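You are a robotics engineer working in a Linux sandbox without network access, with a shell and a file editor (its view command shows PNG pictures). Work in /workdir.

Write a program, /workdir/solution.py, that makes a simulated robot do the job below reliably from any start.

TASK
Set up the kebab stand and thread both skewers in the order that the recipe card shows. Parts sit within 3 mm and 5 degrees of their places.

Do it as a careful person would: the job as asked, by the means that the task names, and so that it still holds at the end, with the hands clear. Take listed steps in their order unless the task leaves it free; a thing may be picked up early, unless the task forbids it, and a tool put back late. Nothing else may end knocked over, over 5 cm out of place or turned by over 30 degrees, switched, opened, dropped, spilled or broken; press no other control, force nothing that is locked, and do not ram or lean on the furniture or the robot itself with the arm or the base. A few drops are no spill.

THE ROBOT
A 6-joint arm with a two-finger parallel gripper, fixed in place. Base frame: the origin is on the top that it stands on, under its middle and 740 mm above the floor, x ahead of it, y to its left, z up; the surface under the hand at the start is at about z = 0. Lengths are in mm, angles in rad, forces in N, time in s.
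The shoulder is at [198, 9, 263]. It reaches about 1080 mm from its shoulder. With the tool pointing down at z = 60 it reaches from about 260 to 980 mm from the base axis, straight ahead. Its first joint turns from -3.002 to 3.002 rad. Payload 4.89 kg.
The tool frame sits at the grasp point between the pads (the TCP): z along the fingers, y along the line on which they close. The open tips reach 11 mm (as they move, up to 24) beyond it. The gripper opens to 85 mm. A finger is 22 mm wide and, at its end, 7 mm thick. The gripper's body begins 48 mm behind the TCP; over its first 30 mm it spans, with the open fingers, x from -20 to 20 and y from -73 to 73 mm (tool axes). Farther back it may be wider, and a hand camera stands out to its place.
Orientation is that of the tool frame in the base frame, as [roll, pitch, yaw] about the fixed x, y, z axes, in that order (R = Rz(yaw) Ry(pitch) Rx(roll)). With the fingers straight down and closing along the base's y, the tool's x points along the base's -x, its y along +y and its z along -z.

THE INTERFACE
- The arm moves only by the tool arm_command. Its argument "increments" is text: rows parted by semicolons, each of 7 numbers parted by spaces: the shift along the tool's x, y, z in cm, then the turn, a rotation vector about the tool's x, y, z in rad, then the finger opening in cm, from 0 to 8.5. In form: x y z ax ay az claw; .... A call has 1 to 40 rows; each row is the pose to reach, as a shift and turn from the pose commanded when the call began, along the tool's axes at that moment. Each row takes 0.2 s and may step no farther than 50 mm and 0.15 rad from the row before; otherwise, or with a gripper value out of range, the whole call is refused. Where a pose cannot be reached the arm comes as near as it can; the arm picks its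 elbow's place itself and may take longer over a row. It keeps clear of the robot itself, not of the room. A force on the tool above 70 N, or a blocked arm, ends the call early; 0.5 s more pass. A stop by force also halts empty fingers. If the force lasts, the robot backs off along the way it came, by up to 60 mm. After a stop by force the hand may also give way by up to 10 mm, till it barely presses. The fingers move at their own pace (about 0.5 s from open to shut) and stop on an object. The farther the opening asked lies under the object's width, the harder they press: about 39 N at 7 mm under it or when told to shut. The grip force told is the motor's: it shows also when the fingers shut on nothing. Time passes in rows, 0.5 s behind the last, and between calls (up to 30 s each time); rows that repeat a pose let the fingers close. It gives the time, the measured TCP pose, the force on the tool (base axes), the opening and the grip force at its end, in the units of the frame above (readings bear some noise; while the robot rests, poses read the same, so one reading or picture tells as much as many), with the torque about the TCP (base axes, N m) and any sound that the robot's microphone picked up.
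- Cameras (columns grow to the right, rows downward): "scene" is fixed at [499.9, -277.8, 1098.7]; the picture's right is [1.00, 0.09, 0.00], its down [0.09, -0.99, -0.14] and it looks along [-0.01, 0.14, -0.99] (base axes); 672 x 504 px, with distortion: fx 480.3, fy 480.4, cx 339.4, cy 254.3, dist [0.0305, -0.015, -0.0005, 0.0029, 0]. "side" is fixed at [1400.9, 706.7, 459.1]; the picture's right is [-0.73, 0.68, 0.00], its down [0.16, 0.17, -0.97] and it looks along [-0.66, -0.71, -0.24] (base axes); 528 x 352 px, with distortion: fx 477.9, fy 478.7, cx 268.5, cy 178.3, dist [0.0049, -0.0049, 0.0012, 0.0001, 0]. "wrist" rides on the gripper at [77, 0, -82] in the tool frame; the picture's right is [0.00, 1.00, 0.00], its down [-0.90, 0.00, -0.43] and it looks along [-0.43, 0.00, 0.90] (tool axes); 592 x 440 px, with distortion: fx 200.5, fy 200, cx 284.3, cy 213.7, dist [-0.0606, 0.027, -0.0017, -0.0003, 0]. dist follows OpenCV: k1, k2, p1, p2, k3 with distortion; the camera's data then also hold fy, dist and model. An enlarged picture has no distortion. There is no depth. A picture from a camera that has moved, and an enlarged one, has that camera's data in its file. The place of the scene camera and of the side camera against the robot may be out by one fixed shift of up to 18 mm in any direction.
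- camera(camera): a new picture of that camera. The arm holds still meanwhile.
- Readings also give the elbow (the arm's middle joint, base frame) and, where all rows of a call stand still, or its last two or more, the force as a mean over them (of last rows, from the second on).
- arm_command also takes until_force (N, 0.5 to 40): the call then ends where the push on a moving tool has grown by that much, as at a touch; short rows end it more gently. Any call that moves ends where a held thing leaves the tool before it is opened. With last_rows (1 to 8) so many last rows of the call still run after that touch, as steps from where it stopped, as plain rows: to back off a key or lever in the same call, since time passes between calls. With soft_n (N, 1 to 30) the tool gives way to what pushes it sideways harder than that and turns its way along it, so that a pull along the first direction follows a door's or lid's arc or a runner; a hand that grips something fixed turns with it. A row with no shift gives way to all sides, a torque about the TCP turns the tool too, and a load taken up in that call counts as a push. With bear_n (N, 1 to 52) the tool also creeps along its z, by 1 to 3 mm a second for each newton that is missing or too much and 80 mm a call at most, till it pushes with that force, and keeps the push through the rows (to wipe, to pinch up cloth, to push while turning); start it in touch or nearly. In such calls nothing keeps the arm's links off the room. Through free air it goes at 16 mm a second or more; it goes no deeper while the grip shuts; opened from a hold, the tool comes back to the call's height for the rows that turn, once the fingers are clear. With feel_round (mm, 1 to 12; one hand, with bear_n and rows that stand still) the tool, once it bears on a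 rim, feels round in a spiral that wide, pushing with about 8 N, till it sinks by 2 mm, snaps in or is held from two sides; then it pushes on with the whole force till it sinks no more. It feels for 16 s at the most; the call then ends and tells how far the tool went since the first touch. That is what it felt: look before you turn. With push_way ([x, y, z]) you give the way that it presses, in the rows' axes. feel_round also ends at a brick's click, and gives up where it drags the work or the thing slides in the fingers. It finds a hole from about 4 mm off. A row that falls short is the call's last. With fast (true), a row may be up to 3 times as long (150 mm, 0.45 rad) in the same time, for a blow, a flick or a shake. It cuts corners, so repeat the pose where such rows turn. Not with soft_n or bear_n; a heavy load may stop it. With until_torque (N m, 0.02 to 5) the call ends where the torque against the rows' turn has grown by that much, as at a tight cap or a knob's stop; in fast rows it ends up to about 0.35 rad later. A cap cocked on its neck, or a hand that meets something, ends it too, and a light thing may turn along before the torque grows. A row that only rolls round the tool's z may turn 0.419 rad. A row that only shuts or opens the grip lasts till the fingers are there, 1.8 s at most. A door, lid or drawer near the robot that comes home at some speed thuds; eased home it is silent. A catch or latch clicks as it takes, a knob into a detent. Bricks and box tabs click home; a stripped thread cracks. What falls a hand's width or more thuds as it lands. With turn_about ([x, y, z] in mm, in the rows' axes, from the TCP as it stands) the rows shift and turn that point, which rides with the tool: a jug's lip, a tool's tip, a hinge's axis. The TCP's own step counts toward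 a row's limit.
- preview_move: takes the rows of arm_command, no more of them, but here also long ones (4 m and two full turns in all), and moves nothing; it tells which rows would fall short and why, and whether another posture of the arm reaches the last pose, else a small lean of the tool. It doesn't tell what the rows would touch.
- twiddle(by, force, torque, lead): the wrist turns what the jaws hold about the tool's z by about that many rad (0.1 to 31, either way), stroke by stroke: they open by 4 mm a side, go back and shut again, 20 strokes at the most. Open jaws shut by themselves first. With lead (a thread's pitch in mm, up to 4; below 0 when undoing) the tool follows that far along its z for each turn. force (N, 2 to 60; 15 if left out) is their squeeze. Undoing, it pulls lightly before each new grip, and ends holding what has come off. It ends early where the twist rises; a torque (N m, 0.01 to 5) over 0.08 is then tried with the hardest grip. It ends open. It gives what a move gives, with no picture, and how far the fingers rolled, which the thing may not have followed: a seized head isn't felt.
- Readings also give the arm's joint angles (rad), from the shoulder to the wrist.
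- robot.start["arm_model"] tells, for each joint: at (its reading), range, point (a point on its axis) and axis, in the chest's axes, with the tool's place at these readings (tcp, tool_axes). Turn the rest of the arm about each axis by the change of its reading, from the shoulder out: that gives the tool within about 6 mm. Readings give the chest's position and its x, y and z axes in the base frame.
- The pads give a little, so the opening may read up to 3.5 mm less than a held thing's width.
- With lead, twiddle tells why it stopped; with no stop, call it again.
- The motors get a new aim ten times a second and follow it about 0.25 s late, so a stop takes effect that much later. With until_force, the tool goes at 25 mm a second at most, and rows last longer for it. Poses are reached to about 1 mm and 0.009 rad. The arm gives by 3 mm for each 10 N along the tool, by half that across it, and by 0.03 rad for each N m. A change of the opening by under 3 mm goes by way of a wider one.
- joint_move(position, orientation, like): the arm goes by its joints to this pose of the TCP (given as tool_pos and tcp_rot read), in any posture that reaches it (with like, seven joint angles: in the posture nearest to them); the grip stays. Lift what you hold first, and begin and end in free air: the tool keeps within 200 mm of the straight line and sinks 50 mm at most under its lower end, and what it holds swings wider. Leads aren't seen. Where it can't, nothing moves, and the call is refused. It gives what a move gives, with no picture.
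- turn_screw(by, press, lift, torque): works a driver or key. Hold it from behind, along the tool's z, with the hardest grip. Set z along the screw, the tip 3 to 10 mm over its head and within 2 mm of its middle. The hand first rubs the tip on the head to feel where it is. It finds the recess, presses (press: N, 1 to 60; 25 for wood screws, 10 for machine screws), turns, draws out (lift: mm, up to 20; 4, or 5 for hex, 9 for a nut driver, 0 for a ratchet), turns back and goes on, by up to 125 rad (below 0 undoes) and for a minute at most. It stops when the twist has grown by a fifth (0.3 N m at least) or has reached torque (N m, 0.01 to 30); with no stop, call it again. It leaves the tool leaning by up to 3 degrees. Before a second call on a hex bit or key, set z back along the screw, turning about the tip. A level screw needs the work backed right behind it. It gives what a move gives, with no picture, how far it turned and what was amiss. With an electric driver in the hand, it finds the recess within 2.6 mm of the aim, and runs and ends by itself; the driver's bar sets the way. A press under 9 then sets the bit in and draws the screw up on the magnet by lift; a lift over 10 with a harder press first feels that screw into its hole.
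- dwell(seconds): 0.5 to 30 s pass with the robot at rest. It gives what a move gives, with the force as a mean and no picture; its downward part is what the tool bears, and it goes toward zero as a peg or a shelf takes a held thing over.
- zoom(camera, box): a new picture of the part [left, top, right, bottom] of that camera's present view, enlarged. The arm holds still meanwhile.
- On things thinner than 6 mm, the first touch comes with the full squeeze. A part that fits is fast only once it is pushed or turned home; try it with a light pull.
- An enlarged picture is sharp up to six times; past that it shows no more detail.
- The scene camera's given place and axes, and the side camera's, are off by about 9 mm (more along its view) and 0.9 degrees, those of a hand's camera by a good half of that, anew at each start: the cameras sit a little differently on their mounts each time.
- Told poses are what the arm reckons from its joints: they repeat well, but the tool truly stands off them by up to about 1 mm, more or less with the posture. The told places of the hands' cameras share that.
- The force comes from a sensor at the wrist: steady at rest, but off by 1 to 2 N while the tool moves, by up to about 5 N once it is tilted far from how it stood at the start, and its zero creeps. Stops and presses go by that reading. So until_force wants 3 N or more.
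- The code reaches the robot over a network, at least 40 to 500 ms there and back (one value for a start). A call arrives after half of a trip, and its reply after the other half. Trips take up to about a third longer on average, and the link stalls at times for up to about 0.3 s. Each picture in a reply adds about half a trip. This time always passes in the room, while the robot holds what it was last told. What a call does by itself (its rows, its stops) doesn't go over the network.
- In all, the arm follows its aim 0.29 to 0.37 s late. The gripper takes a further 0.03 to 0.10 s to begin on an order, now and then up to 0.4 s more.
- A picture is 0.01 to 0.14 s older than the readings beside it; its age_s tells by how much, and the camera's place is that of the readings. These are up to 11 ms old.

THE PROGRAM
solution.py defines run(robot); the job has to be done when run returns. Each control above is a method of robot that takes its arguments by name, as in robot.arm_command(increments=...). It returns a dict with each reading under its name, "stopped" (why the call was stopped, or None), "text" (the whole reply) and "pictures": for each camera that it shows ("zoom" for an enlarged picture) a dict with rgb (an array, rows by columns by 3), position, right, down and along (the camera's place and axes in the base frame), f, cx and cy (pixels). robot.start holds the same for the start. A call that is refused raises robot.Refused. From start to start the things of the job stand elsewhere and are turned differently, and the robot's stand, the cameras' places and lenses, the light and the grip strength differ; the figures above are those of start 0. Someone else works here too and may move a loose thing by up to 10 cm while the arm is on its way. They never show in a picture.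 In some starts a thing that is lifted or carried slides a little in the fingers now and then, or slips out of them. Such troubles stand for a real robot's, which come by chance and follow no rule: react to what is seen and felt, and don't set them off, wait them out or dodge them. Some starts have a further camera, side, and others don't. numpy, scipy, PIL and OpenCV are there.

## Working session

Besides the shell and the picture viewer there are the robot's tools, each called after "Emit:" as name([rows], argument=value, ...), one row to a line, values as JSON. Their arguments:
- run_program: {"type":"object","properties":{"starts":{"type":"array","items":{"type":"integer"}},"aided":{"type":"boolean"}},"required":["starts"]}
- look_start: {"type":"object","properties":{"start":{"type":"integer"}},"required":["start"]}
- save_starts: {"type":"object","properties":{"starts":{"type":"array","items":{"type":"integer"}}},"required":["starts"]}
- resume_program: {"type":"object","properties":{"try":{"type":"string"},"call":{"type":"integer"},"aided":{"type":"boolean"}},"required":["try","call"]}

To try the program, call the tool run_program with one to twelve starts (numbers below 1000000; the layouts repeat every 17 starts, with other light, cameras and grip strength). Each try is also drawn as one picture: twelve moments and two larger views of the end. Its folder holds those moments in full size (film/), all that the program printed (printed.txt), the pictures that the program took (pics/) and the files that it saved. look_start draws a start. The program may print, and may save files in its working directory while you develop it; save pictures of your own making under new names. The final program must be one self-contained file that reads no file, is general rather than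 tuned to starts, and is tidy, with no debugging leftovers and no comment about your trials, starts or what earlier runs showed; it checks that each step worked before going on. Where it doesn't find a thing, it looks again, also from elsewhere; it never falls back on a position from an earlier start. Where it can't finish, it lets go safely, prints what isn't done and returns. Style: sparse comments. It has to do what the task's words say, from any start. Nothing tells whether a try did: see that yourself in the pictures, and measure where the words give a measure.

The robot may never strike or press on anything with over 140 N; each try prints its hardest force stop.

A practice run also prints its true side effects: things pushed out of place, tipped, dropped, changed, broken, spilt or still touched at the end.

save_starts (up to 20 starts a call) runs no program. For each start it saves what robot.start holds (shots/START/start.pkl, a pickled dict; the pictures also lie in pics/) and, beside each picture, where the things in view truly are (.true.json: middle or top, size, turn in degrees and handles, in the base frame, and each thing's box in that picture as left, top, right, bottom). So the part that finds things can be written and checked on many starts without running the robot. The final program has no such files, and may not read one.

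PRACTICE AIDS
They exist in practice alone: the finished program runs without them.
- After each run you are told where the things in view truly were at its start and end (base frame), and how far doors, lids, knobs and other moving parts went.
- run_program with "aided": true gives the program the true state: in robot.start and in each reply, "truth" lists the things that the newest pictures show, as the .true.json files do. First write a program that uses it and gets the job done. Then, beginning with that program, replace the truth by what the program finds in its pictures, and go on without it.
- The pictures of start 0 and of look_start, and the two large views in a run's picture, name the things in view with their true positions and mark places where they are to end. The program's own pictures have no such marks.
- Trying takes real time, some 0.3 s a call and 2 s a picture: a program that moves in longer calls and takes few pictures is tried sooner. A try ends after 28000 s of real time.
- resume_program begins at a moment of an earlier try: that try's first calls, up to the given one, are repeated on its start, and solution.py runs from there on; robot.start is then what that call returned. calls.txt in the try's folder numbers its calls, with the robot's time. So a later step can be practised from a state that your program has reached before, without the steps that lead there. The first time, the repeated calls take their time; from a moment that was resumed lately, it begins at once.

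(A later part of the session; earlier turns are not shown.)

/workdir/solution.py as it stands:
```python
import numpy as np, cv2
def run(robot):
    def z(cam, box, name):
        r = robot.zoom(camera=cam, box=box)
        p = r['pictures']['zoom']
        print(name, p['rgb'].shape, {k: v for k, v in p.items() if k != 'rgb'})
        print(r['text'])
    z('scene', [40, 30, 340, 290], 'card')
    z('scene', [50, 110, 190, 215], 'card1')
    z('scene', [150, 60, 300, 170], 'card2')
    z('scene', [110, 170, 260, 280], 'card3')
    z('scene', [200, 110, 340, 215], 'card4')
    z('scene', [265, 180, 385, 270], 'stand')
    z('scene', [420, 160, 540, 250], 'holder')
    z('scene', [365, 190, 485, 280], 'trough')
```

```bash
cd /workdir; ls -R runs/002_start3 | head -60; cat runs/002_start3/calls.txt; python3 -c "
import cv2, numpy as np,glob
fs=sorted(glob.glob('runs/002_start3/pics/*zoom*.png'))
ims=[cv2.imread(f) for f in fs]
cv2.imwrite('tmp/a.png',np.vstack([np.hstack(ims[1:3]),np.hstack(ims[3:5])]))
cv2.imwrite('tmp/b.png',np.vstack([np.hstack([ims[0],ims[5]]),np.hstack(ims[6:8])]))
"
```

```text
runs/002_start3:
calls.txt
film
film.png
pics
printed.txt
solution.py

runs/002_start3/film:
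00_0s.png
01_0s.png
02_0s.png
03_0s.png
04_0s.png
05_0s.png
06_3s.png
07_3s.png
08_3s.png
09_3s.png
10_3s.png
11_3s.png

runs/002_start3/pics:
000_scene.json
000_scene.png
000_side.json
000_side.png
000_wrist.json
000_wrist.png
001_zoom.json
001_zoom.png
002_zoom.json
002_zoom.png
003_zoom.json
003_zoom.png
004_zoom.json
004_zoom.png
005_zoom.json
005_zoom.png
006_zoom.json
006_zoom.png
007_zoom.json
007_zoom.png
008_zoom.json
008_zoom.png
1 0.2 s zoom
2 0.5 s zoom
3 0.9 s zoom
4 1.2 s zoom
5 1.6 s zoom
6 1.9 s zoom
7 2.3 s zoom
8 2.7 s zoom
```

View /workdir/tmp/a.png

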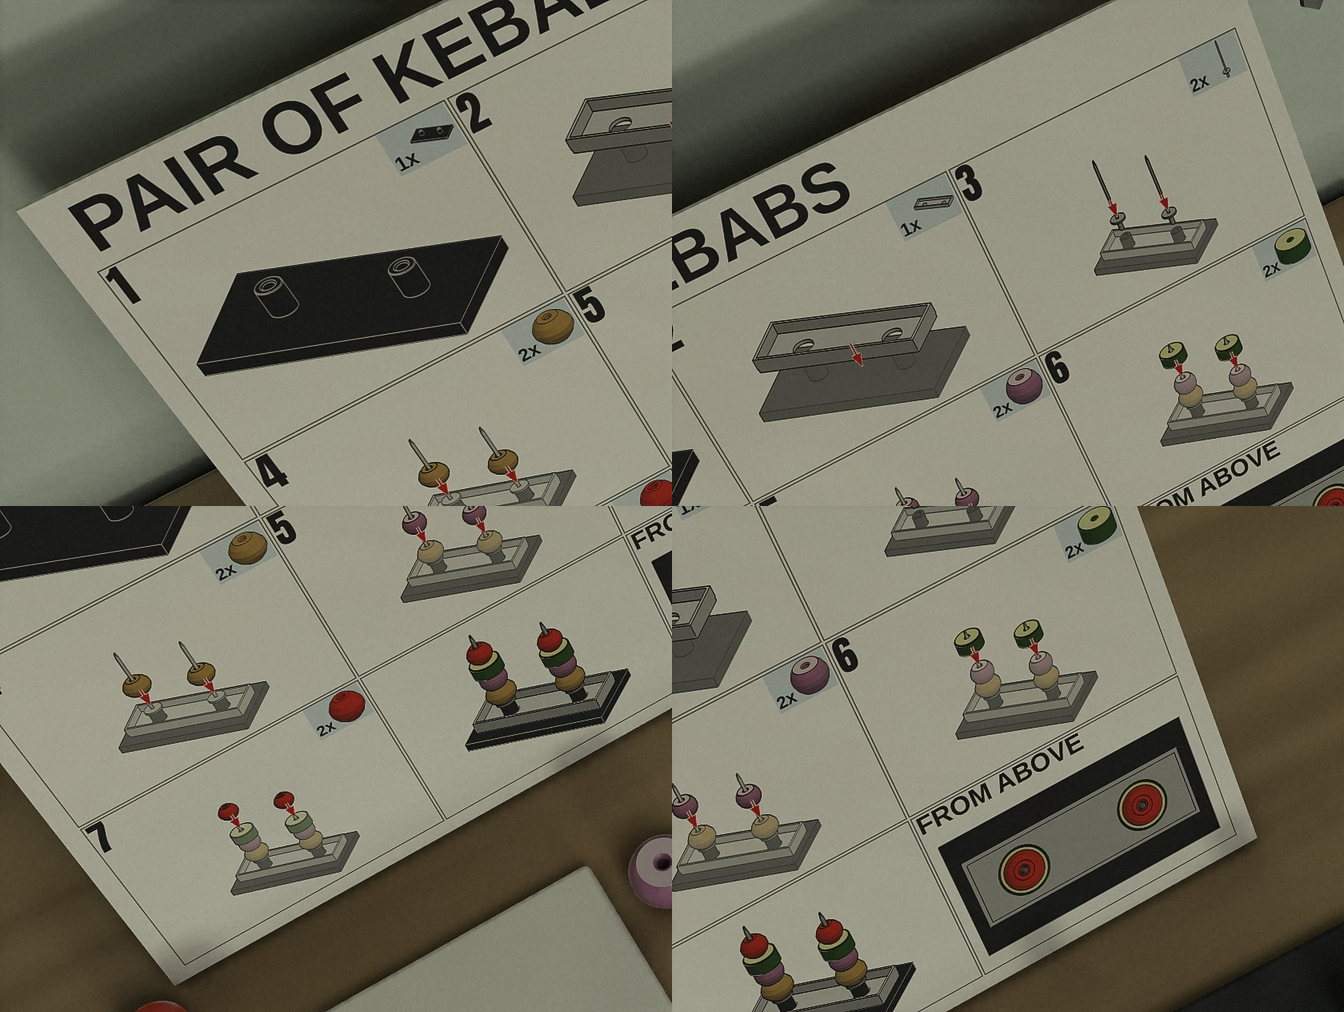

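View /workdir/tmp/b.png

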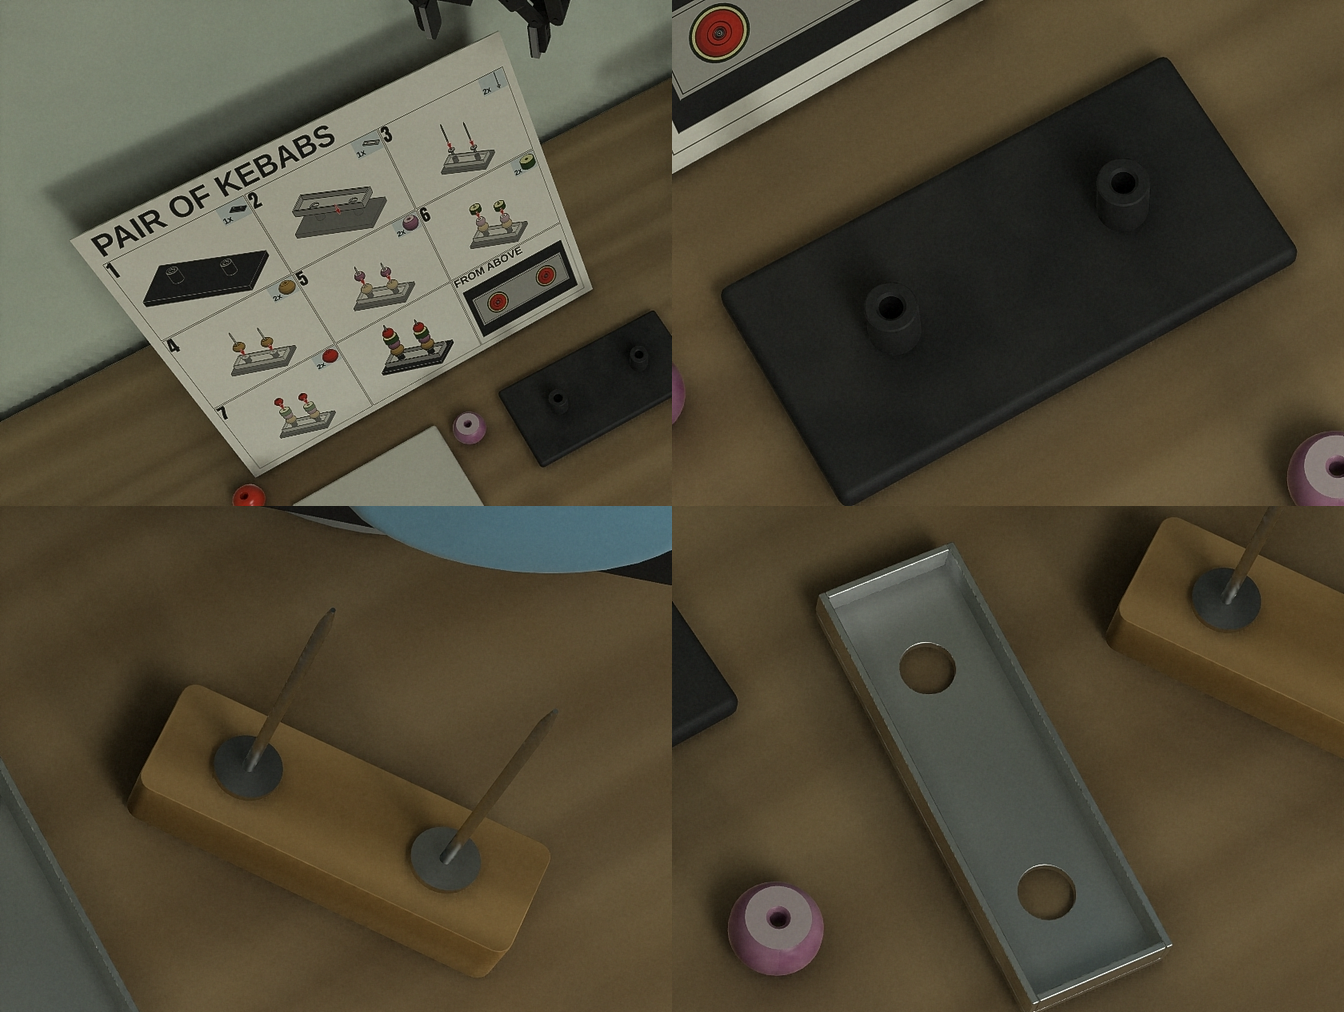

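```bash
cd /workdir; cat > lib0.py <<'EOF'
import numpy as np, cv2, time, pickle
from scipy.spatial.transform import Rotation as Rot
def pose(r):
    return np.array(r['tool_pos'],float), Rot.from_euler('xyz', r['tcp_rot']).as_matrix()
def down(yaw, tilt=0):
    # yaw: heading of tool x (camera side)
    R = np.array([[np.cos(yaw), np.sin(yaw),0],[np.sin(yaw),-np.cos(yaw),0],[0,0,-1.]])
    return R @ Rot.from_rotvec([0,tilt,0]).as_matrix()
class Arm:
    def __init__(s, robot):
        s.robot=robot; s.r=robot.start; s.p,s.R=pose(s.r); s.w=s.r['gripper_width']
    def go(s,p=None,R=None,w=None,step=30,hold=0,verbose=True,**kw):
        p=s.p if p is None else np.array(p,float); R=s.R if R is None else R
        if w is not None: s.w=w
        d=s.R.T@(p-s.p); rv=Rot.from_matrix(s.R.T@R).as_rotvec()
        n=int(max(1,np.ceil(np.linalg.norm(d)/step),np.ceil(np.linalg.norm(rv)/0.12)))
        n=min(n,40-hold)
        rows=[[*(d*k/n/10),*(rv*k/n),min(s.w,85)/10] for k in list(range(1,n+1))+[n]*hold]
        t=time.time()
        s.r=s.robot.arm_command(increments='; '.join(' '.join('%.4f'%v for v in r) for r in rows),**kw)
        if s.r['stopped']: s.p,s.R=pose(s.r)
        else: s.p,s.R=p,R
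        if verbose: print('go',np.round(p,1),'->',s.r['tool_pos'],s.r['tcp_rot'],'F',s.r['contact_force'],'w',s.r['gripper_width'],s.r['grip_force'],'stop',s.r['stopped'],'t',s.r['clock'],list(s.r.get('pictures',{})),'%.1fs'%(time.time()-t))
        return s.r
    def jm(s,p,R):
        t=time.time()
        s.r=s.robot.joint_move(position=[float(v) for v in p],orientation=[float(v) for v in Rot.from_matrix(R).as_euler('xyz')],like=s.r['joint angles'])
        s.p,s.R=np.array(p,float),R
        print('jm',np.round(p,1),'->',s.r['tool_pos'],s.r['tcp_rot'],s.r['joint angles'],s.r['stopped'],s.r['clock'],'%.1fs'%(time.time()-t))
def things(r,name):
    return [t for t in r['truth'] if name in t['name']]
EOF
cat lib0.py > solution.py; cat >> solution.py <<'EOF'
def run(robot):
    a=Arm(robot)
    print(type(robot.start['truth']), robot.start['truth'] if not isinstance(robot.start['truth'],list) else robot.start['truth'][:2])
    print([m for m in dir(robot) if not m.startswith('_')])
    a.go([345,-250,330])
    print(a.r['text']); print(a.r.keys())
    a.jm([532,-288,120],down(np.pi))
    print(a.r['text']); print(a.r.keys())
    r=robot.camera(camera='wrist'); print(r['text'], r.keys())
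    a.go([532,-288,70])
    r=robot.camera(camera='wrist')
    r=robot.zoom(camera='wrist',box=[200,200,400,350])
    for w in (70,60,50,40,30,20,10,0):
        a.go(w=w,hold=2)
    r=robot.camera(camera='wrist')
    r=robot.camera(camera='side')
    r=robot.zoom(camera='side',box=[200,100,400,250])
EOF
```

```text
(no output)
```

Emit:
run_program(starts=[3], aided=true)

```text
start 3: the program ran to its end; ended at 21 s after 17 calls; force stops 0; side effects: none; picture: runs/003_start3/film.png
truly, at the start (base frame, mm): iron kebab stand middle [345.0, -308.0, 18.0], turned -47.0 degrees; drip trough middle [321.0, -105.0, 9.0], turned -144.0 degrees; steel skewer middle [261.0, 47.0, 77.0], turned 164.0 degrees; baby potato middle [532.0, -288.0, 14.0], turned -8.0 degrees; shallot chunk middle [400.0, -171.0, 12.0], turned 148.0 degrees; zucchini round middle [797.0, -346.0, 10.0], turned 149.0 degrees; cherry tomato middle [597.0, -540.0, 24.0], turned 66.0 degrees; steel skewer middle [239.0, -30.0, 77.0], turned 164.0 degrees; baby potato middle [741.0, -305.0, 14.0], turned -160.0 degrees; shallot chunk middle [425.0, -432.0, 12.0], turned 23.0 degrees; zucchini round middle [479.0, -85.0, 10.0], turned -121.0 degrees; cherry tomato middle [553.0, -633.0, 14.0], turned -152.0 degrees; kebab recipe card middle [310.0, -559.0, 133.0], turned 135.0 degrees
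truly, at the end (base frame, mm): iron kebab stand middle [345.0, -308.0, 18.0], turned -47.0 degrees; drip trough middle [321.0, -105.0, 9.0], turned -144.0 degrees; steel skewer middle [261.0, 47.0, 77.0], turned 164.0 degrees; baby potato middle [532.0, -288.0, 14.0], turned -8.0 degrees; shallot chunk middle [400.0, -171.0, 12.0], turned 148.0 degrees; zucchini round middle [797.0, -346.0, 10.0], turned 149.0 degrees; cherry tomato middle [597.0, -540.0, 24.0], turned 66.0 degrees; steel skewer middle [239.0, -30.0, 77.0], turned 164.0 degrees; baby potato middle [741.0, -305.0, 14.0], turned -160.0 degrees; shallot chunk middle [425.0, -432.0, 12.0], turned 23.0 degrees; zucchini round middle [479.0, -85.0, 10.0], turned -121.0 degrees; cherry tomato middle [553.0, -633.0, 14.0], turned -152.0 degrees; white prep board middle [587.0, -431.0, 5.0], turned 135.0 degrees; kebab recipe card middle [310.0, -559.0, 133.0], turned 135.0 degrees; skewer holder middle [250.0, 9.0, 13.0], turned 164.0 degrees
-0.002, 3.142]
contact_force: [-0.3, 0.2, 0.0]
torque: [-0.04, -0.05, 0.01]
gripper_width: 85.1
grip_force: 0.1
joint angles: [-1.079, -0.298, 0.0, 2.121, 1.824, 1.574, -1.079]
elbow: [7.0, 112.9, 668.9]
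joints allow a turn about the tool's z of: [4.014, -1.92]
chest position: [0.1, -0.1, 263.1]
chest axes: [[1.0, 0.0001, 0.0], [-0.0001, 1.0, 0.0], [0.0, 0.0, 1.0]]
dict_keys(['stopped', 'text', 'clock', 'tool_pos', 'tcp_rot', 'contact_force', 'torque', 'gripper_width', 'grip_force', 'joint angles', 'elbow', "joints allow a turn about the tool's z of", 'chest position', 'chest axes', 'truth', 'pictures'])
jm [ 532 -288  120] -> [532.5, -288.5, 120.3] [3.142, -0.004, 3.141] [-0.792, 0.417, 0.0, 1.981, 2.396, 1.573, -0.792] None 4.4 1.5s
clock: 4.4
tool_pos: [532.5, -288.5, 120.3]
tcp_rot: [3.142, -0.004, 3.141]
contact_force: [0.0, -0.2, 0.6]
torque: [0.02, -0.01, 0.01]
gripper_width: 85.1
grip_force: 0.0
joint angles: [-0.792, 0.417, 0.0, 1.981, 2.396, 1.573, -0.792]
elbow: [186.0, -117.9, 650.8]
chest position: [0.2, -0.1, 263.1]
chest axes: [[1.0, 0.0001, 0.0], [-0.0001, 1.0, 0.0], [0.0, 0.0, 1.0]]
dict_keys(['stopped', 'text', 'clock', 'tool_pos', 'tcp_rot', 'contact_force', 'torque', 'gripper_width', 'grip_force', 'joint angles', 'elbow', 'chest position', 'chest axes', 'truth', 'pictures'])
taken dict_keys(['stopped', 'text', 'taken', 'truth', 'pictures'])
go [ 532. -288.   70.] -> [532.2, -287.9, 70.2] [3.141, 0.0, -3.141] F [-0.2, 0.0, 0.3] w 85.1 0.0 stop None t 6.0 [] 1.1s
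go [ 532. -288.   70.] -> [532.0, -287.8, 70.2] [3.141, 0.0, -3.141] F [-0.3, 0.1, 0.0] w 70.0 0.1 stop None t 8.4 [] 1.3s
go [ 532. -288.   70.] -> [532.0, -287.8, 70.2] [3.141, 0.0, -3.141] F [-0.3, 0.1, 0.4] w 59.9 0.1 stop None t 10.1 [] 1.2s
go [ 532. -288.   70.] -> [532.0, -287.8, 70.2] [3.141, 0.0, -3.141] F [-0.3, 0.2, -0.1] w 50.1 0.0 stop None t 11.7 [] 1.1s
go [ 532. -288.   70.] -> [532.0, -287.8, 70.2] [3.141, 0.0, -3.141] F [-0.1, 0.0, 0.2] w 40.0 0.1 stop None t 13.4 [] 1.9s
go [ 532. -288.   70.] -> [532.0, -287.8, 70.2] [3.141, 0.0, -3.141] F [-0.1, 0.3, -0.1] w 30.0 0.1 stop None t 15.1 [] 1.2s
go [ 532. -288.   70.] -> [532.0, -287.8, 70.2] [3.141, 0.0, -3.141] F [-0.1, 0.1, 0.0] w 19.9 0.0 stop None t 16.8 [] 1.2s
go [ 532. -288.   70.] -> [532.0, -287.8, 70.2] [3.141, 0.0, -3.141] F [-0.4, 0.1, 0.0] w 10.1 0.0 stop None t 18.4 [] 2.1s
go [ 532. -288.   70.] -> [532.0, -287.8, 70.2] [3.141, 0.0, -3.141] F [-0.4, 0.3, -0.1] w 0.0 26.6 stop None t 20.1 [] 1.2s
```

```bash
cd /workdir; head -c 2500 runs/003_start3/printed.txt; ls runs/003_start3/pics; cat > mont.py <<'EOF'
import sys, cv2, numpy as np
def mont(fs, cols, out, scale=1.0, gain=1.0):
    ims=[cv2.imread(f) if isinstance(f,str) else f for f in fs]
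    h=max(i.shape[0] for i in ims); w=max(i.shape[1] for i in ims)
    ims=[cv2.copyMakeBorder(i,0,h-i.shape[0],0,w-i.shape[1],cv2.BORDER_CONSTANT) for i in ims]
    while len(ims)%cols: ims.append(ims[0]*0)
    m=np.vstack([np.hstack(ims[k:k+cols]) for k in range(0,len(ims),cols)])
    if gain!=1: m=np.clip(m*gain,0,255).astype(np.uint8)
    if scale!=1: m=cv2.resize(m,None,fx=scale,fy=scale,interpolation=cv2.INTER_AREA)
    cv2.imwrite(out,m)
if __name__=='__main__':
    mont(sys.argv[4:],int(sys.argv[1]),'tmp/a.png',float(sys.argv[2]),float(sys.argv[3]))
EOF
python3 mont.py 3 1 1.3 $(ls runs/003_start3/pics/*.png | grep -v 000_)
```

```text
<class 'list'> [{'name': 'iron kebab stand', 'centre': [345.0, -308.0, 18.0], 'size': [200.0, 100.0, 36.0], 'yaw': -47.0, 'tilt': 0, 'foot_top_z': [0.0, 36.0]}, {'name': 'drip trough', 'centre': [321.0, -105.0, 9.0], 'size': [180.0, 58.0, 17.0], 'yaw': -144.0, 'tilt': 0, 'foot_top_z': [0.0, 17.0]}]
['Refused', 'start']
go [ 345. -250.  330.] -> [345.1, -250.1, 329.8] [-3.14, -0.002, 3.142] F [-0.3, 0.2, 0.0] w 85.1 0.1 stop None t 2.6 [] 2.0s
clock: 2.6
tool_pos: [345.1, -250.1, 329.8]
tcp_rot: [-3.14, -0.002, 3.142]
contact_force: [-0.3, 0.2, 0.0]
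torque: [-0.04, -0.05, 0.01]
gripper_width: 85.1
grip_force: 0.1
joint angles: [-1.079, -0.298, 0.0, 2.121, 1.824, 1.574, -1.079]
elbow: [7.0, 112.9, 668.9]
joints allow a turn about the tool's z of: [4.014, -1.92]
chest position: [0.1, -0.1, 263.1]
chest axes: [[1.0, 0.0001, 0.0], [-0.0001, 1.0, 0.0], [0.0, 0.0, 1.0]]
dict_keys(['stopped', 'text', 'clock', 'tool_pos', 'tcp_rot', 'contact_force', 'torque', 'gripper_width', 'grip_force', 'joint angles', 'elbow', "joints allow a turn about the tool's z of", 'chest position', 'chest axes', 'truth', 'pictures'])
jm [ 532 -288  120] -> [532.5, -288.5, 120.3] [3.142, -0.004, 3.141] [-0.792, 0.417, 0.0, 1.981, 2.396, 1.573, -0.792] None 4.4 1.5s
clock: 4.4
tool_pos: [532.5, -288.5, 120.3]
tcp_rot: [3.142, -0.004, 3.141]
contact_force: [0.0, -0.2, 0.6]
torque: [0.02, -0.01, 0.01]
gripper_width: 85.1
grip_force: 0.0
joint angles: [-0.792, 0.417, 0.0, 1.981, 2.396, 1.573, -0.792]
elbow: [186.0, -117.9, 650.8]
chest position: [0.2, -0.1, 263.1]
chest axes: [[1.0, 0.0001, 0.0], [-0.0001, 1.0, 0.0], [0.0, 0.0, 1.0]]
dict_keys(['stopped', 'text', 'clock', 'tool_pos', 'tcp_rot', 'contact_force', 'torque', 'gripper_width', 'grip_force', 'joint angles', 'elbow', 'chest position', 'chest axes', 'truth', 'pictures'])
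taken dict_keys(['stopped', 'text', 'taken', 'truth', 'pictures'])
go [ 532. -288.   70.] -> [532.2, -287.9, 70.2] [3.141, 0.0, -3.141] F [-0.2, 0.0, 0.3] w 85.1 0.0 stop None t 6.0 [] 1.1s
go [ 532. -288.   70.] -> [532.0, -287.8, 70.2] [3.141, 0.0, -3.141] F [-0.3, 0.1, 0.0] w 70.0 0.1 stop None t 8.4 [] 1.3s
go [ 532. -288.   70.] -> [532.0, -287.8, 70.2] [3.141, 0.0, -3.141] F [-0.3, 0.1, 0.4] w 59.9 0.1 stop None t 10.1 [] 1.2s
go [ 532. -288.   70.] -> [532.0, -287.8, 70.2] [3.141, 0.0, -3.141] F [-0.3, 0.2, -0.1] w 50.1 0.0 stop None t 11.7 [] 1.1s
go [ 532. -288.   70.] -> [532.0, -287.8, 70.2] [3.141, 0.0, -3.141] F [-0.1, 0.0, 0.2] w 40.0 0.1 stop None t 13.000_scene.json
000_scene.png
000_side.json
000_side.png
000_wrist.json
000_wrist.png
003_wrist.json
003_wrist.png
006_wrist.json
006_wrist.png
007_zoom.json
007_zoom.png
018_wrist.json
018_wrist.png
019_side.json
019_side.png
020_zoom.json
020_zoom.png
```

View /workdir/tmp/a.png

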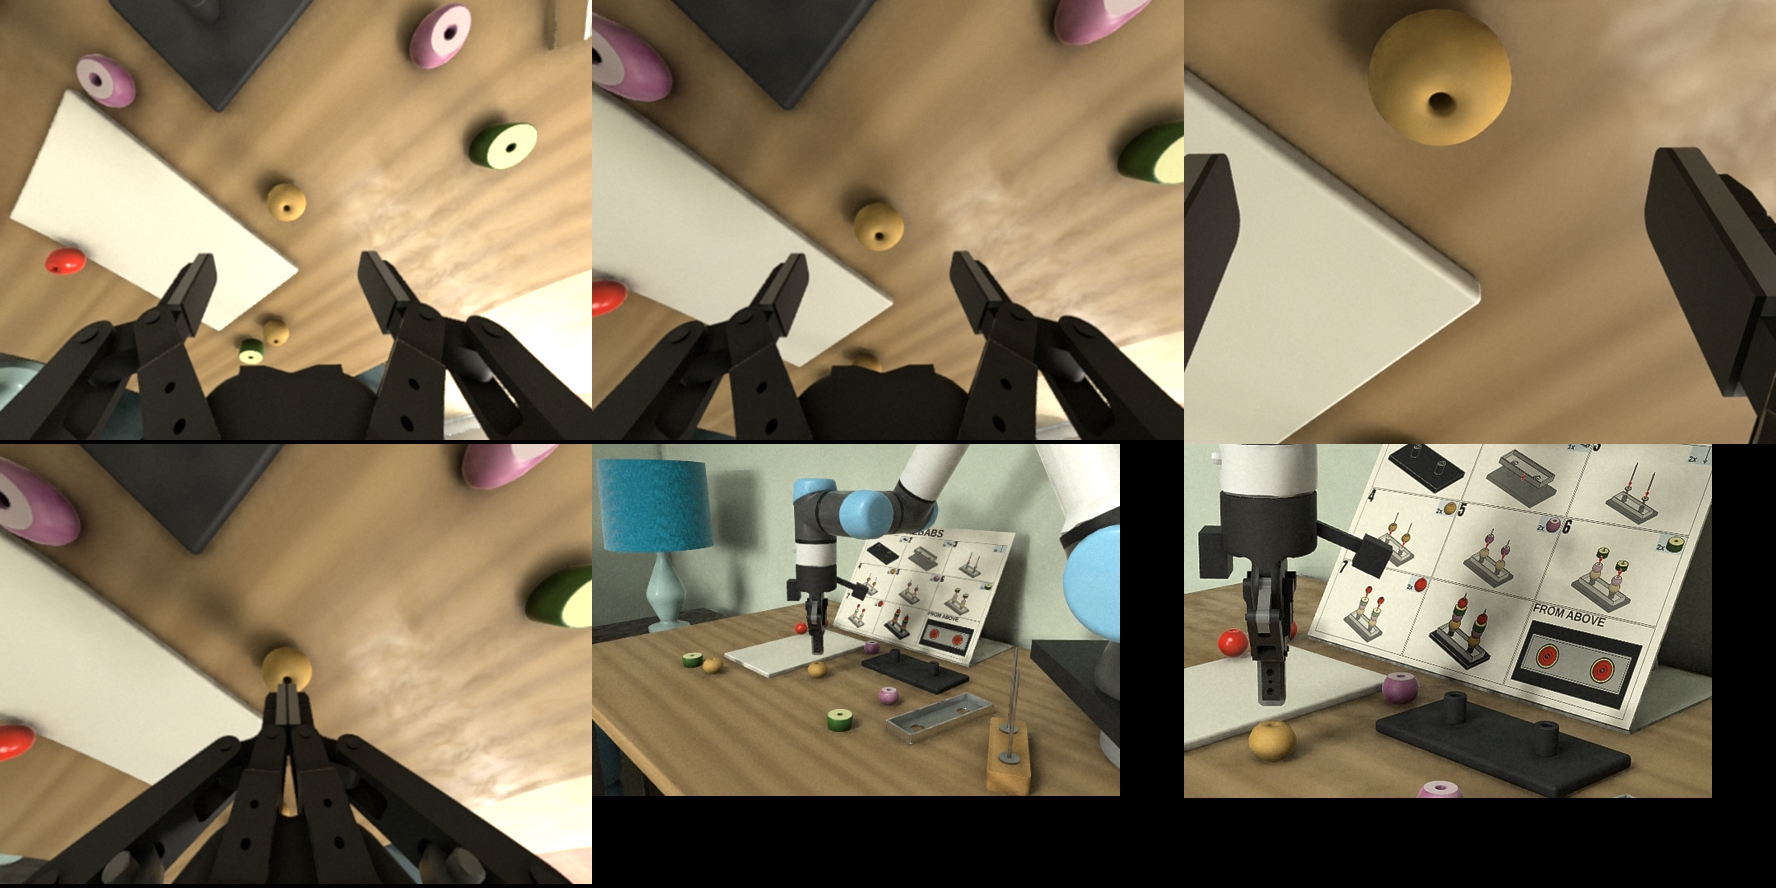

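```bash
cd /workdir; cat >> lib0.py <<'EOF'
def proj(pic,P):
    d=np.asarray(P,float)-pic['position']
    z=d@pic['along']
    return np.array([pic['cx']+pic['f']*(d@pic['right'])/z, pic['cy']+pic['f']*(d@pic['down'])/z])
def zoomat(robot,cam,P,half):
    pic=robot.start['pictures'][cam]
    u=proj(pic,P); h=half*pic['f']/((np.array(P)-pic['position'])@pic['along'])
    H,W=pic['rgb'].shape[:2]
    return robot.zoom(camera=cam,box=[int(max(0,u[0]-h*W/H)),int(max(0,u[1]-h)),int(min(W,u[0]+h*W/H)),int(min(H,u[1]+h))])
def near(yaw,ref,per=np.pi):
    return ref+(yaw-ref+per/2)%per-per/2
EOF
cat lib0.py > solution.py; cat >> solution.py <<'EOF'
def run(robot):
    a=Arm(robot)
    T=robot.camera(camera='scene')
    st=things(T,'stand')[0]; tr=things(T,'trough')[0]; sk=things(T,'steel skewer')
    S=np.array(st['centre']); sy=np.radians(st['yaw'])
    ax=np.array([np.cos(sy),np.sin(sy),0])
    socks=[S*[1,1,0]+50*ax,S*[1,1,0]-50*ax]
    U=np.array([0,0,1.])
    a.go([a.p[0],a.p[1],330])
    a.go([*tr['centre'][:2],330])
    ty=near(np.radians(tr['yaw']),np.pi)
    P=np.array(tr['centre'])*[1,1,0]
    a.go(P+120*U,down(ty))
    robot.camera(camera='wrist')
    a.go(P+24*U,step=15)
    robot.camera(camera='wrist')
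    a.go(w=50,hold=3)
    zoomat(robot,'side',P+30*U,70)
    a.go(P+100*U,step=15)
    robot.camera(camera='wrist')
    y2=near(sy,np.pi)
    a.go(S*[1,1,0]+100*U,down(y2))
    a.go(S*[1,1,0]+66*U)
    robot.camera(camera='wrist')
    a.go(S*[1,1,0]+30*U,until_force=6,step=5)
    print(a.r['text'])
    zoomat(robot,'side',S+10*U,70)
    a.go(w=75,hold=2)
    a.go(a.p+200*U)
    for k in (0,1):
        P=np.array(sk[k]['centre'])*[1,1,0]
        a.go(P+230*U,down(np.pi),w=40)
        a.go(P+165*U)
        robot.camera(camera='wrist')
        a.go(P+115*U,step=15)
        a.go(w=0,hold=3)
        robot.camera(camera='wrist')
        a.go(P+160*U,step=8)
        zoomat(robot,'side',P+80*U,70)
        robot.camera(camera='wrist')
        robot.zoom(camera='wrist',box=[220,160,350,260])
        a.go(P+280*U)
        a.go(socks[k]+280*U)
        a.go(socks[k]+155*U)
        robot.zoom(camera='wrist',box=[220,160,350,260])
        zoomat(robot,'side',socks[k]+50*U,60)
        a.go(socks[k]+115*U,until_force=6,step=3)
        print(a.r['text'])
        zoomat(robot,'side',socks[k]+50*U,60)
        a.go(w=30,hold=3)
        a.go(socks[k]+230*U)
    print(robot.camera(camera='scene')['truth'])
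    for name,w,zc in (('potato',39,14),('shallot',35,12),('zucc',40,10),('tomato',32,14)):
        for k in (0,1):
            f=things(T,name)[k]
            P=np.array(f['centre'])
            a.go(P*[1,1,0]+230*U,w=65)
            a.go(P+70*U)
            robot.zoom(camera='wrist',box=[220,170,350,270])
            a.go(P+(26-zc)*U,step=15)
            a.go(w=w-4,hold=3)
            a.go(P*[1,1,0]+230*U)
            robot.zoom(camera='wrist',box=[220,220,350,320])
            a.go(socks[k]+230*U)
            a.go(socks[k]+190*U)
            a.go(socks[k]+120*U,until_force=6,step=4)
            print(a.r['text'])
            zoomat(robot,'side',socks[k]+100*U,80)
            a.go(w=w+10,hold=3)
            print(a.r['text'])
            a.go(socks[k]+230*U)
    zoomat(robot,'side',S+70*U,90)
    print(robot.camera(camera='scene')['truth'])
EOF
```

```text
(no output)
```

Emit:
run_program(starts=[3], aided=true)

```text
start 3: the program ran to its end; ended at 270 s after 163 calls; force stops 0; side effects: none; picture: runs/004_start3/film.png
truly, at the start (base frame, mm): iron kebab stand middle [345.0, -308.0, 18.0], turned -47.0 degrees; drip trough middle [321.0, -105.0, 9.0], turned -144.0 degrees; steel skewer middle [261.0, 47.0, 77.0], turned 164.0 degrees; baby potato middle [532.0, -288.0, 14.0], turned -8.0 degrees; shallot chunk middle [400.0, -171.0, 12.0], turned 148.0 degrees; zucchini round middle [797.0, -346.0, 10.0], turned 149.0 degrees; cherry tomato middle [597.0, -540.0, 24.0], turned 66.0 degrees; steel skewer middle [239.0, -30.0, 77.0], turned 164.0 degrees; baby potato middle [741.0, -305.0, 14.0], turned -160.0 degrees; shallot chunk middle [425.0, -432.0, 12.0], turned 23.0 degrees; zucchini round middle [479.0, -85.0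, 10.0], turned -121.0 degrees; cherry tomato middle [553.0, -633.0, 14.0], turned -152.0 degrees; kebab recipe card middle [310.0, -559.0, 133.0], turned 135.0 degrees
truly, at the end (base frame, mm): iron kebab stand middle [345.0, -308.0, 18.0], turned -47.0 degrees; drip trough middle [321.0, -105.0, 9.0], turned -144.0 degrees; steel skewer middle [261.0, 47.0, 77.0], turned 164.0 degrees; baby potato middle [532.0, -288.0, 14.0], turned -8.0 degrees; shallot chunk middle [400.0, -171.0, 12.0], turned 148.0 degrees; zucchini round middle [797.0, -346.0, 10.0], turned 149.0 degrees; cherry tomato middle [597.0, -540.0, 24.0], turned 66.0 degrees; steel skewer middle [239.0, -30.0, 77.0], turned 164.0 degrees; baby potato middle [741.0, -305.0, 14.0], turned -160.0 degrees; shallot chunk middle [425.0, -432.0, 12.0], turned 23.0 degrees; zucchini round middle [479.0, -85.0, 10.0], turned -121.0 degrees; cherry tomato middle [553.0, -633.0, 14.0], turned -152.0 degrees; kebab recipe card middle [310.0, -559.0, 133.0], turned 135.0 degrees
3.139, 0.002, 3.138] F [-0.4, 0.1, 0.4] w 42.0 0.1 stop None t 267.7 [] 1.1s
clock: 267.7
tool_pos: [310.5, -271.0, 289.6]
tcp_rot: [-3.139, 0.002, 3.138]
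contact_force: [-0.4, 0.1, 0.4]
mean force: [-0.46, 0.31, 0.28]
torque: [-0.02, -0.06, 0.01]
gripper_width: 42.0
grip_force: 0.1
joint angles: [-1.197, -0.295, 0.0, 2.225, 1.932, 1.571, -1.194]
elbow: [21.0, 117.0, 670.0]
joints allow a turn about the tool's z of: [4.189, -1.745]
chest position: [0.1, -0.1, 263.1]
chest axes: [[1.0, 0.0, 0.0], [0.0, 1.0, 0.0], [0.0, 0.0, 1.0]]
go [ 310.9 -271.4  230. ] -> [310.4, -270.9, 399.9] [-3.139, 0.002, 3.138] F [0.0, 0.5, 0.0] w 42.0 0.1 stop None t 269.4 [] 0.9s
[{'name': 'iron kebab stand', 'centre': [345.0, -308.0, 18.0], 'size': [200.0, 100.0, 36.0], 'yaw': -47.0, 'tilt': 0, 'foot_top_z': [0.0, 36.0]}, {'name': 'drip trough', 'centre': [321.0, -105.0, 9.0], 'size': [180.0, 58.0, 17.0], 'yaw': -144.0, 'tilt': 0, 'foot_top_z': [0.0, 17.0]}, {'name': 'steel skewer', 'centre': [261.0, 47.0, 77.0], 'size': [26.0, 26.0, 143.0], 'yaw': 164.0, 'tilt': 0, 'foot_top_z': [5.0, 148.0]}, {'name': 'baby potato', 'centre': [532.0, -288.0, 14.0], 'size': [39.0, 39.0, 28.0], 'yaw': -8.0, 'tilt': 0, 'foot_top_z': [0.0, 28.0]}, {'name': 'shallot chunk', 'centre': [400.0, -171.0, 12.0], 'size': [35.0, 35.0, 24.0], 'yaw': 148.0, 'tilt': 0, 'foot_top_z': [0.0, 24.0]}, {'name': 'zucchini round', 'centre': [797.0, -346.0, 10.0], 'size': [40.0, 40.0, 20.0], 'yaw': 149.0, 'tilt': 0, 'foot_top_z': [0.0, 20.0]}, {'name': 'cherry tomato', 'centre': [597.0, -540.0, 24.0], 'size': [32.0, 32.0, 27.0], 'yaw': 66.0, 'tilt': 0, 'foot_top_z': [10.0, 37.0]}, {'name': 'steel skewer', 'centre': [239.0, -30.0, 77.0], 'size': [26.0, 26.0, 143.0], 'yaw': 164.0, 'tilt': 0, 'foot_top_z': [5.0, 148.0]}, {'name': 'baby potato', 'centre': [741.0, -305.0, 14.0], 'size': [39.0, 39.0, 28.0], 'yaw': -160.0, 'tilt': 180, 'foot_top_z': [0.0, 28.0]}, {'name': 'shallot chunk', 'centre':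 [425.0, -432.0, 12.0], 'size': [35.0, 35.0, 24.0], 'yaw': 23.0, 'tilt': 0, 'foot_top_z': [0.0, 24.0]}, {'name': 'zucchini round', 'centre': [479.0, -85.0, 10.0], 'size': [40.0, 40.0, 20.0], 'yaw': -121.0, 'tilt': 0, 'foot_top_z': [0.0, 20.0]}, {'name': 'cherry tomato', 'centre': [553.0, -633.0, 14.0], 'size': [32.0, 32.0, 27.0], 'yaw': -152.0, 'tilt': 180, 'foot_top_z': [0.0, 27.0]}, {'name': 'kebab recipe card', 'centre': [310.0, -559.0, 133.0], 'size': [420.0, 193.0, 265.0], 'yaw': 135.0, 'tilt': 0, 'foot_top_z': [0.0, 265.0]}]
```

```bash
cd /workdir; grep -n '^go' runs/004_start3/printed.txt | head -40 | cut -c1-170
```

```text
1:go [ 183.2 -437.5  330. ] -> [183.2, -437.6, 330.1] [-3.142, 0.0, 3.142] F [-0.2, 0.1, 0.1] w 85.1 0.2 stop None t 1.3 [] 0.9s
2:go [ 321. -105.  330.] -> [321.1, -104.8, 329.4] [-3.138, -0.002, 3.141] F [0.0, 0.2, 0.1] w 85.1 0.0 stop None t 4.6 [] 2.2s
3:go [ 321. -105.  120.] -> [320.8, -105.1, 119.7] [3.142, -0.004, -2.517] F [0.3, 0.0, 0.2] w 85.1 0.0 stop None t 6.9 [] 2.0s
4:go [ 321. -105.   24.] -> [321.0, -105.9, 39.1] [-3.14, -0.004, -2.517] F [0.0, 0.3, 0.4] w 85.1 0.2 stop None t 9.4 [] 1.6s
5:go [ 321. -105.   24.] -> [321.0, -105.9, 39.1] [-3.14, -0.004, -2.517] F [-0.1, 0.2, 0.3] w 50.1 0.0 stop None t 11.6 [] 1.3s
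6:go [ 321. -105.  100.] -> [320.7, -105.0, 115.2] [-3.138, -0.003, -2.518] F [-0.3, 0.0, -0.5] w 50.1 0.0 stop None t 14.0 [] 1.6s
7:go [ 345. -308.  100.] -> [344.9, -308.5, 114.7] [3.14, -0.003, 2.321] F [-0.3, 0.6, -0.2] w 50.1 0.0 stop None t 17.8 [] 2.5s
8:go [ 345. -308.   66.] -> [344.8, -308.5, 81.1] [3.14, -0.003, 2.323] F [-0.4, 0.5, 0.0] w 50.1 0.0 stop None t 19.1 [] 1.1s
9:go [ 345. -308.   30.] -> [345.3, -308.8, 44.8] [3.14, -0.002, 2.323] F [0.2, 0.0, -0.1] w 50.1 0.0 stop None t 21.9 [] 2.0s
22:go [ 345. -308.   30.] -> [345.3, -308.7, 44.8] [3.14, -0.002, 2.323] F [0.0, 0.2, 0.4] w 75.3 0.0 stop None t 23.9 [] 1.3s
23:go [ 345. -308.  230.] -> [344.6, -308.2, 245.7] [3.14, -0.002, 2.323] F [-0.7, 0.3, -0.6] w 75.3 0.1 stop None t 26.1 [] 1.7s
24:go [261.  47. 230.] -> [260.4, 46.8, 244.7] [-3.138, 0.0, 3.138] F [-0.1, 0.2, 0.3] w 40.0 0.0 stop None t 29.6 [] 3.8s
25:go [261.  47. 165.] -> [260.9, 46.4, 213.8] [-3.141, 0.0, 3.138] F [0.0, 0.3, 0.2] w 40.0 0.0 stop None t 30.8 [] 1.0s
26:go [261.  47. 115.] -> [260.8, 46.5, 212.9] [-3.14, 0.0, 3.138] F [0.0, 0.4, 0.2] w 40.0 0.0 stop None t 32.2 [] 1.0s
27:go [261.  47. 115.] -> [260.8, 46.5, 212.9] [-3.14, 0.0, 3.138] F [0.1, 0.0, 0.3] w 0.0 26.5 stop None t 34.2 [] 2.1s
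28:go [261.  47. 160.] -> [260.3, 46.8, 258.1] [-3.14, 0.0, 3.138] F [0.1, 0.4, -0.2] w 0.0 27.0 stop None t 36.7 [] 1.7s
29:go [261.  47. 280.] -> [260.4, 47.1, 378.0] [-3.14, 0.001, 3.138] F [-0.4, 0.3, -0.3] w 0.0 27.4 stop None t 39.4 [] 1.4s
30:go [ 379.1 -344.6  280. ] -> [378.8, -345.3, 378.4] [-3.141, 0.0, 3.138] F [-0.1, 0.5, -0.5] w 0.0 27.4 stop None t 43.0 [] 3.0s
31:go [ 379.1 -344.6  155. ] -> [378.9, -345.0, 253.4] [-3.141, 0.0, 3.138] F [-0.1, 0.4, 0.4] w 0.0 27.6 stop None t 44.9 [] 2.4s
32:go [ 379.1 -344.6  115. ] -> [379.0, -345.0, 213.8] [-3.141, 0.0, 3.138] F [-0.5, 0.2, 0.0] w 0.0 26.3 stop None t 49.2 [] 3.2s
45:go [ 379.1 -344.6  115. ] -> [379.0, -345.1, 213.9] [-3.14, 0.0, 3.138] F [-0.5, 0.6, 0.1] w 30.0 0.1 stop None t 51.4 [] 1.4s
46:go [ 379.1 -344.6  230. ] -> [378.7, -344.6, 328.2] [-3.14, 0.001, 3.138] F [-0.6, 0.0, -0.2] w 30.0 0.0 stop None t 53.0 [] 1.1s
47:go [239. -30. 230.] -> [238.4, -30.0, 328.1] [-3.138, 0.002, 3.138] F [-0.4, 0.4, 0.1] w 40.0 0.1 stop None t 56.2 [] 2.3s
48:go [239. -30. 165.] -> [238.4, -29.5, 284.8] [-3.14, 0.0, 3.138] F [0.1, 0.1, 0.5] w 40.0 0.0 stop None t 57.7 [] 1.7s
49:go [239. -30. 115.] -> [238.4, -29.5, 284.8] [-3.14, 0.0, 3.138] F [0.1, 0.0, 0.5] w 40.0 0.0 stop None t 59.1 [] 0.9s
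50:go [239. -30. 115.] -> [238.4, -29.5, 284.8] [-3.14, 0.0, 3.138] F [-0.1, 0.5, 0.5] w 0.0 28.4 stop None t 61.1 [] 1.6s
51:go [239. -30. 160.] -> [238.6, -29.9, 329.5] [-3.14, 0.0, 3.138] F [-0.4, 0.0, -0.5] w 0.0 28.0 stop None t 63.5 [] 2.1s
52:go [239. -30. 280.] -> [238.4, -29.9, 449.6] [-3.138, 0.002, 3.138] F [-0.5, 0.2, -0.2] w 0.0 28.5 stop None t 66.2 [] 1.5s
53:go [ 310.9 -271.4  280. ] -> [310.4, -271.5, 449.3] [3.14, 0.0, 3.138] F [-0.6, 0.4, -0.4] w 0.0 27.8 stop None t 68.8 [] 2.2s
54:go [ 310.9 -271.4  155. ] -> [310.1, -270.9, 325.0] [-3.141, 0.0, 3.138] F [-0.3, 0.3, -0.4] w 0.0 28.1 stop None t 70.7 [] 2.4s
55:go [ 310.9 -271.4  115. ] -> [310.4, -271.5, 285.1] [-3.141, 0.0, 3.138] F [-0.2, 0.0, 0.0] w 0.0 28.3 stop None t 75.0 [] 3.0s
68:go [ 310.9 -271.4  115. ] -> [310.4, -271.5, 285.2] [-3.14, 0.002, 3.138] F [-0.2, 0.3, -0.3] w 30.0 0.0 stop None t 77.2 [] 1.4s
69:go [ 310.9 -271.4  230. ] -> [310.3, -271.0, 399.7] [-3.14, 0.002, 3.138] F [-0.7, -0.1, -0.3] w 30.0 0.1 stop None t 78.8 [] 1.2s
71:go [ 532. -288.  230.] -> [531.9, -287.7, 400.1] [-3.14, -0.002, 3.138] F [-0.6, -0.2, 0.0] w 64.7 0.0 stop None t 81.6 [] 1.8s
72:go [ 532. -288.   84.] -> [532.1, -288.2, 253.7] [3.142, 0.0, 3.138] F [-0.4, 0.3, 0.1] w 64.7 0.0 stop None t 83.4 [] 1.3s
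73:go [ 532. -288.   26.] -> [531.8, -288.7, 196.0] [3.142, 0.0, 3.138] F [-0.4, 0.6, 0.1] w 64.7 0.2 stop None t 85.4 [] 1.3s
74:go [ 532. -288.   26.] -> [531.8, -288.7, 196.0] [-3.14, 0.002, 3.138] F [-0.9, 0.2, 0.4] w 34.7 0.0 stop None t 87.2 [] 2.0s
75:go [ 532. -288.  230.] -> [531.6, -288.0, 399.9] [-3.14, 0.002, 3.138] F [-0.7, 0.0, 0.0] w 34.7 0.1 stop None t 89.5 [] 1.6s
76:go [ 379.1 -344.6  230. ] -> [378.1, -345.0, 400.1] [-3.141, 0.003, 3.138] F [0.1, 0.2, -0.2] w 34.7 0.0 stop None t 91.9 [] 1.5s
77:go [ 379.1 -344.6  190. ] -> [378.2, -344.0, 360.1] [-3.141, 0.0, 3.138] F [-0.2, 0.1, 0.2] w 34.7 0.0 stop None t 93.1 [] 1.5s
```

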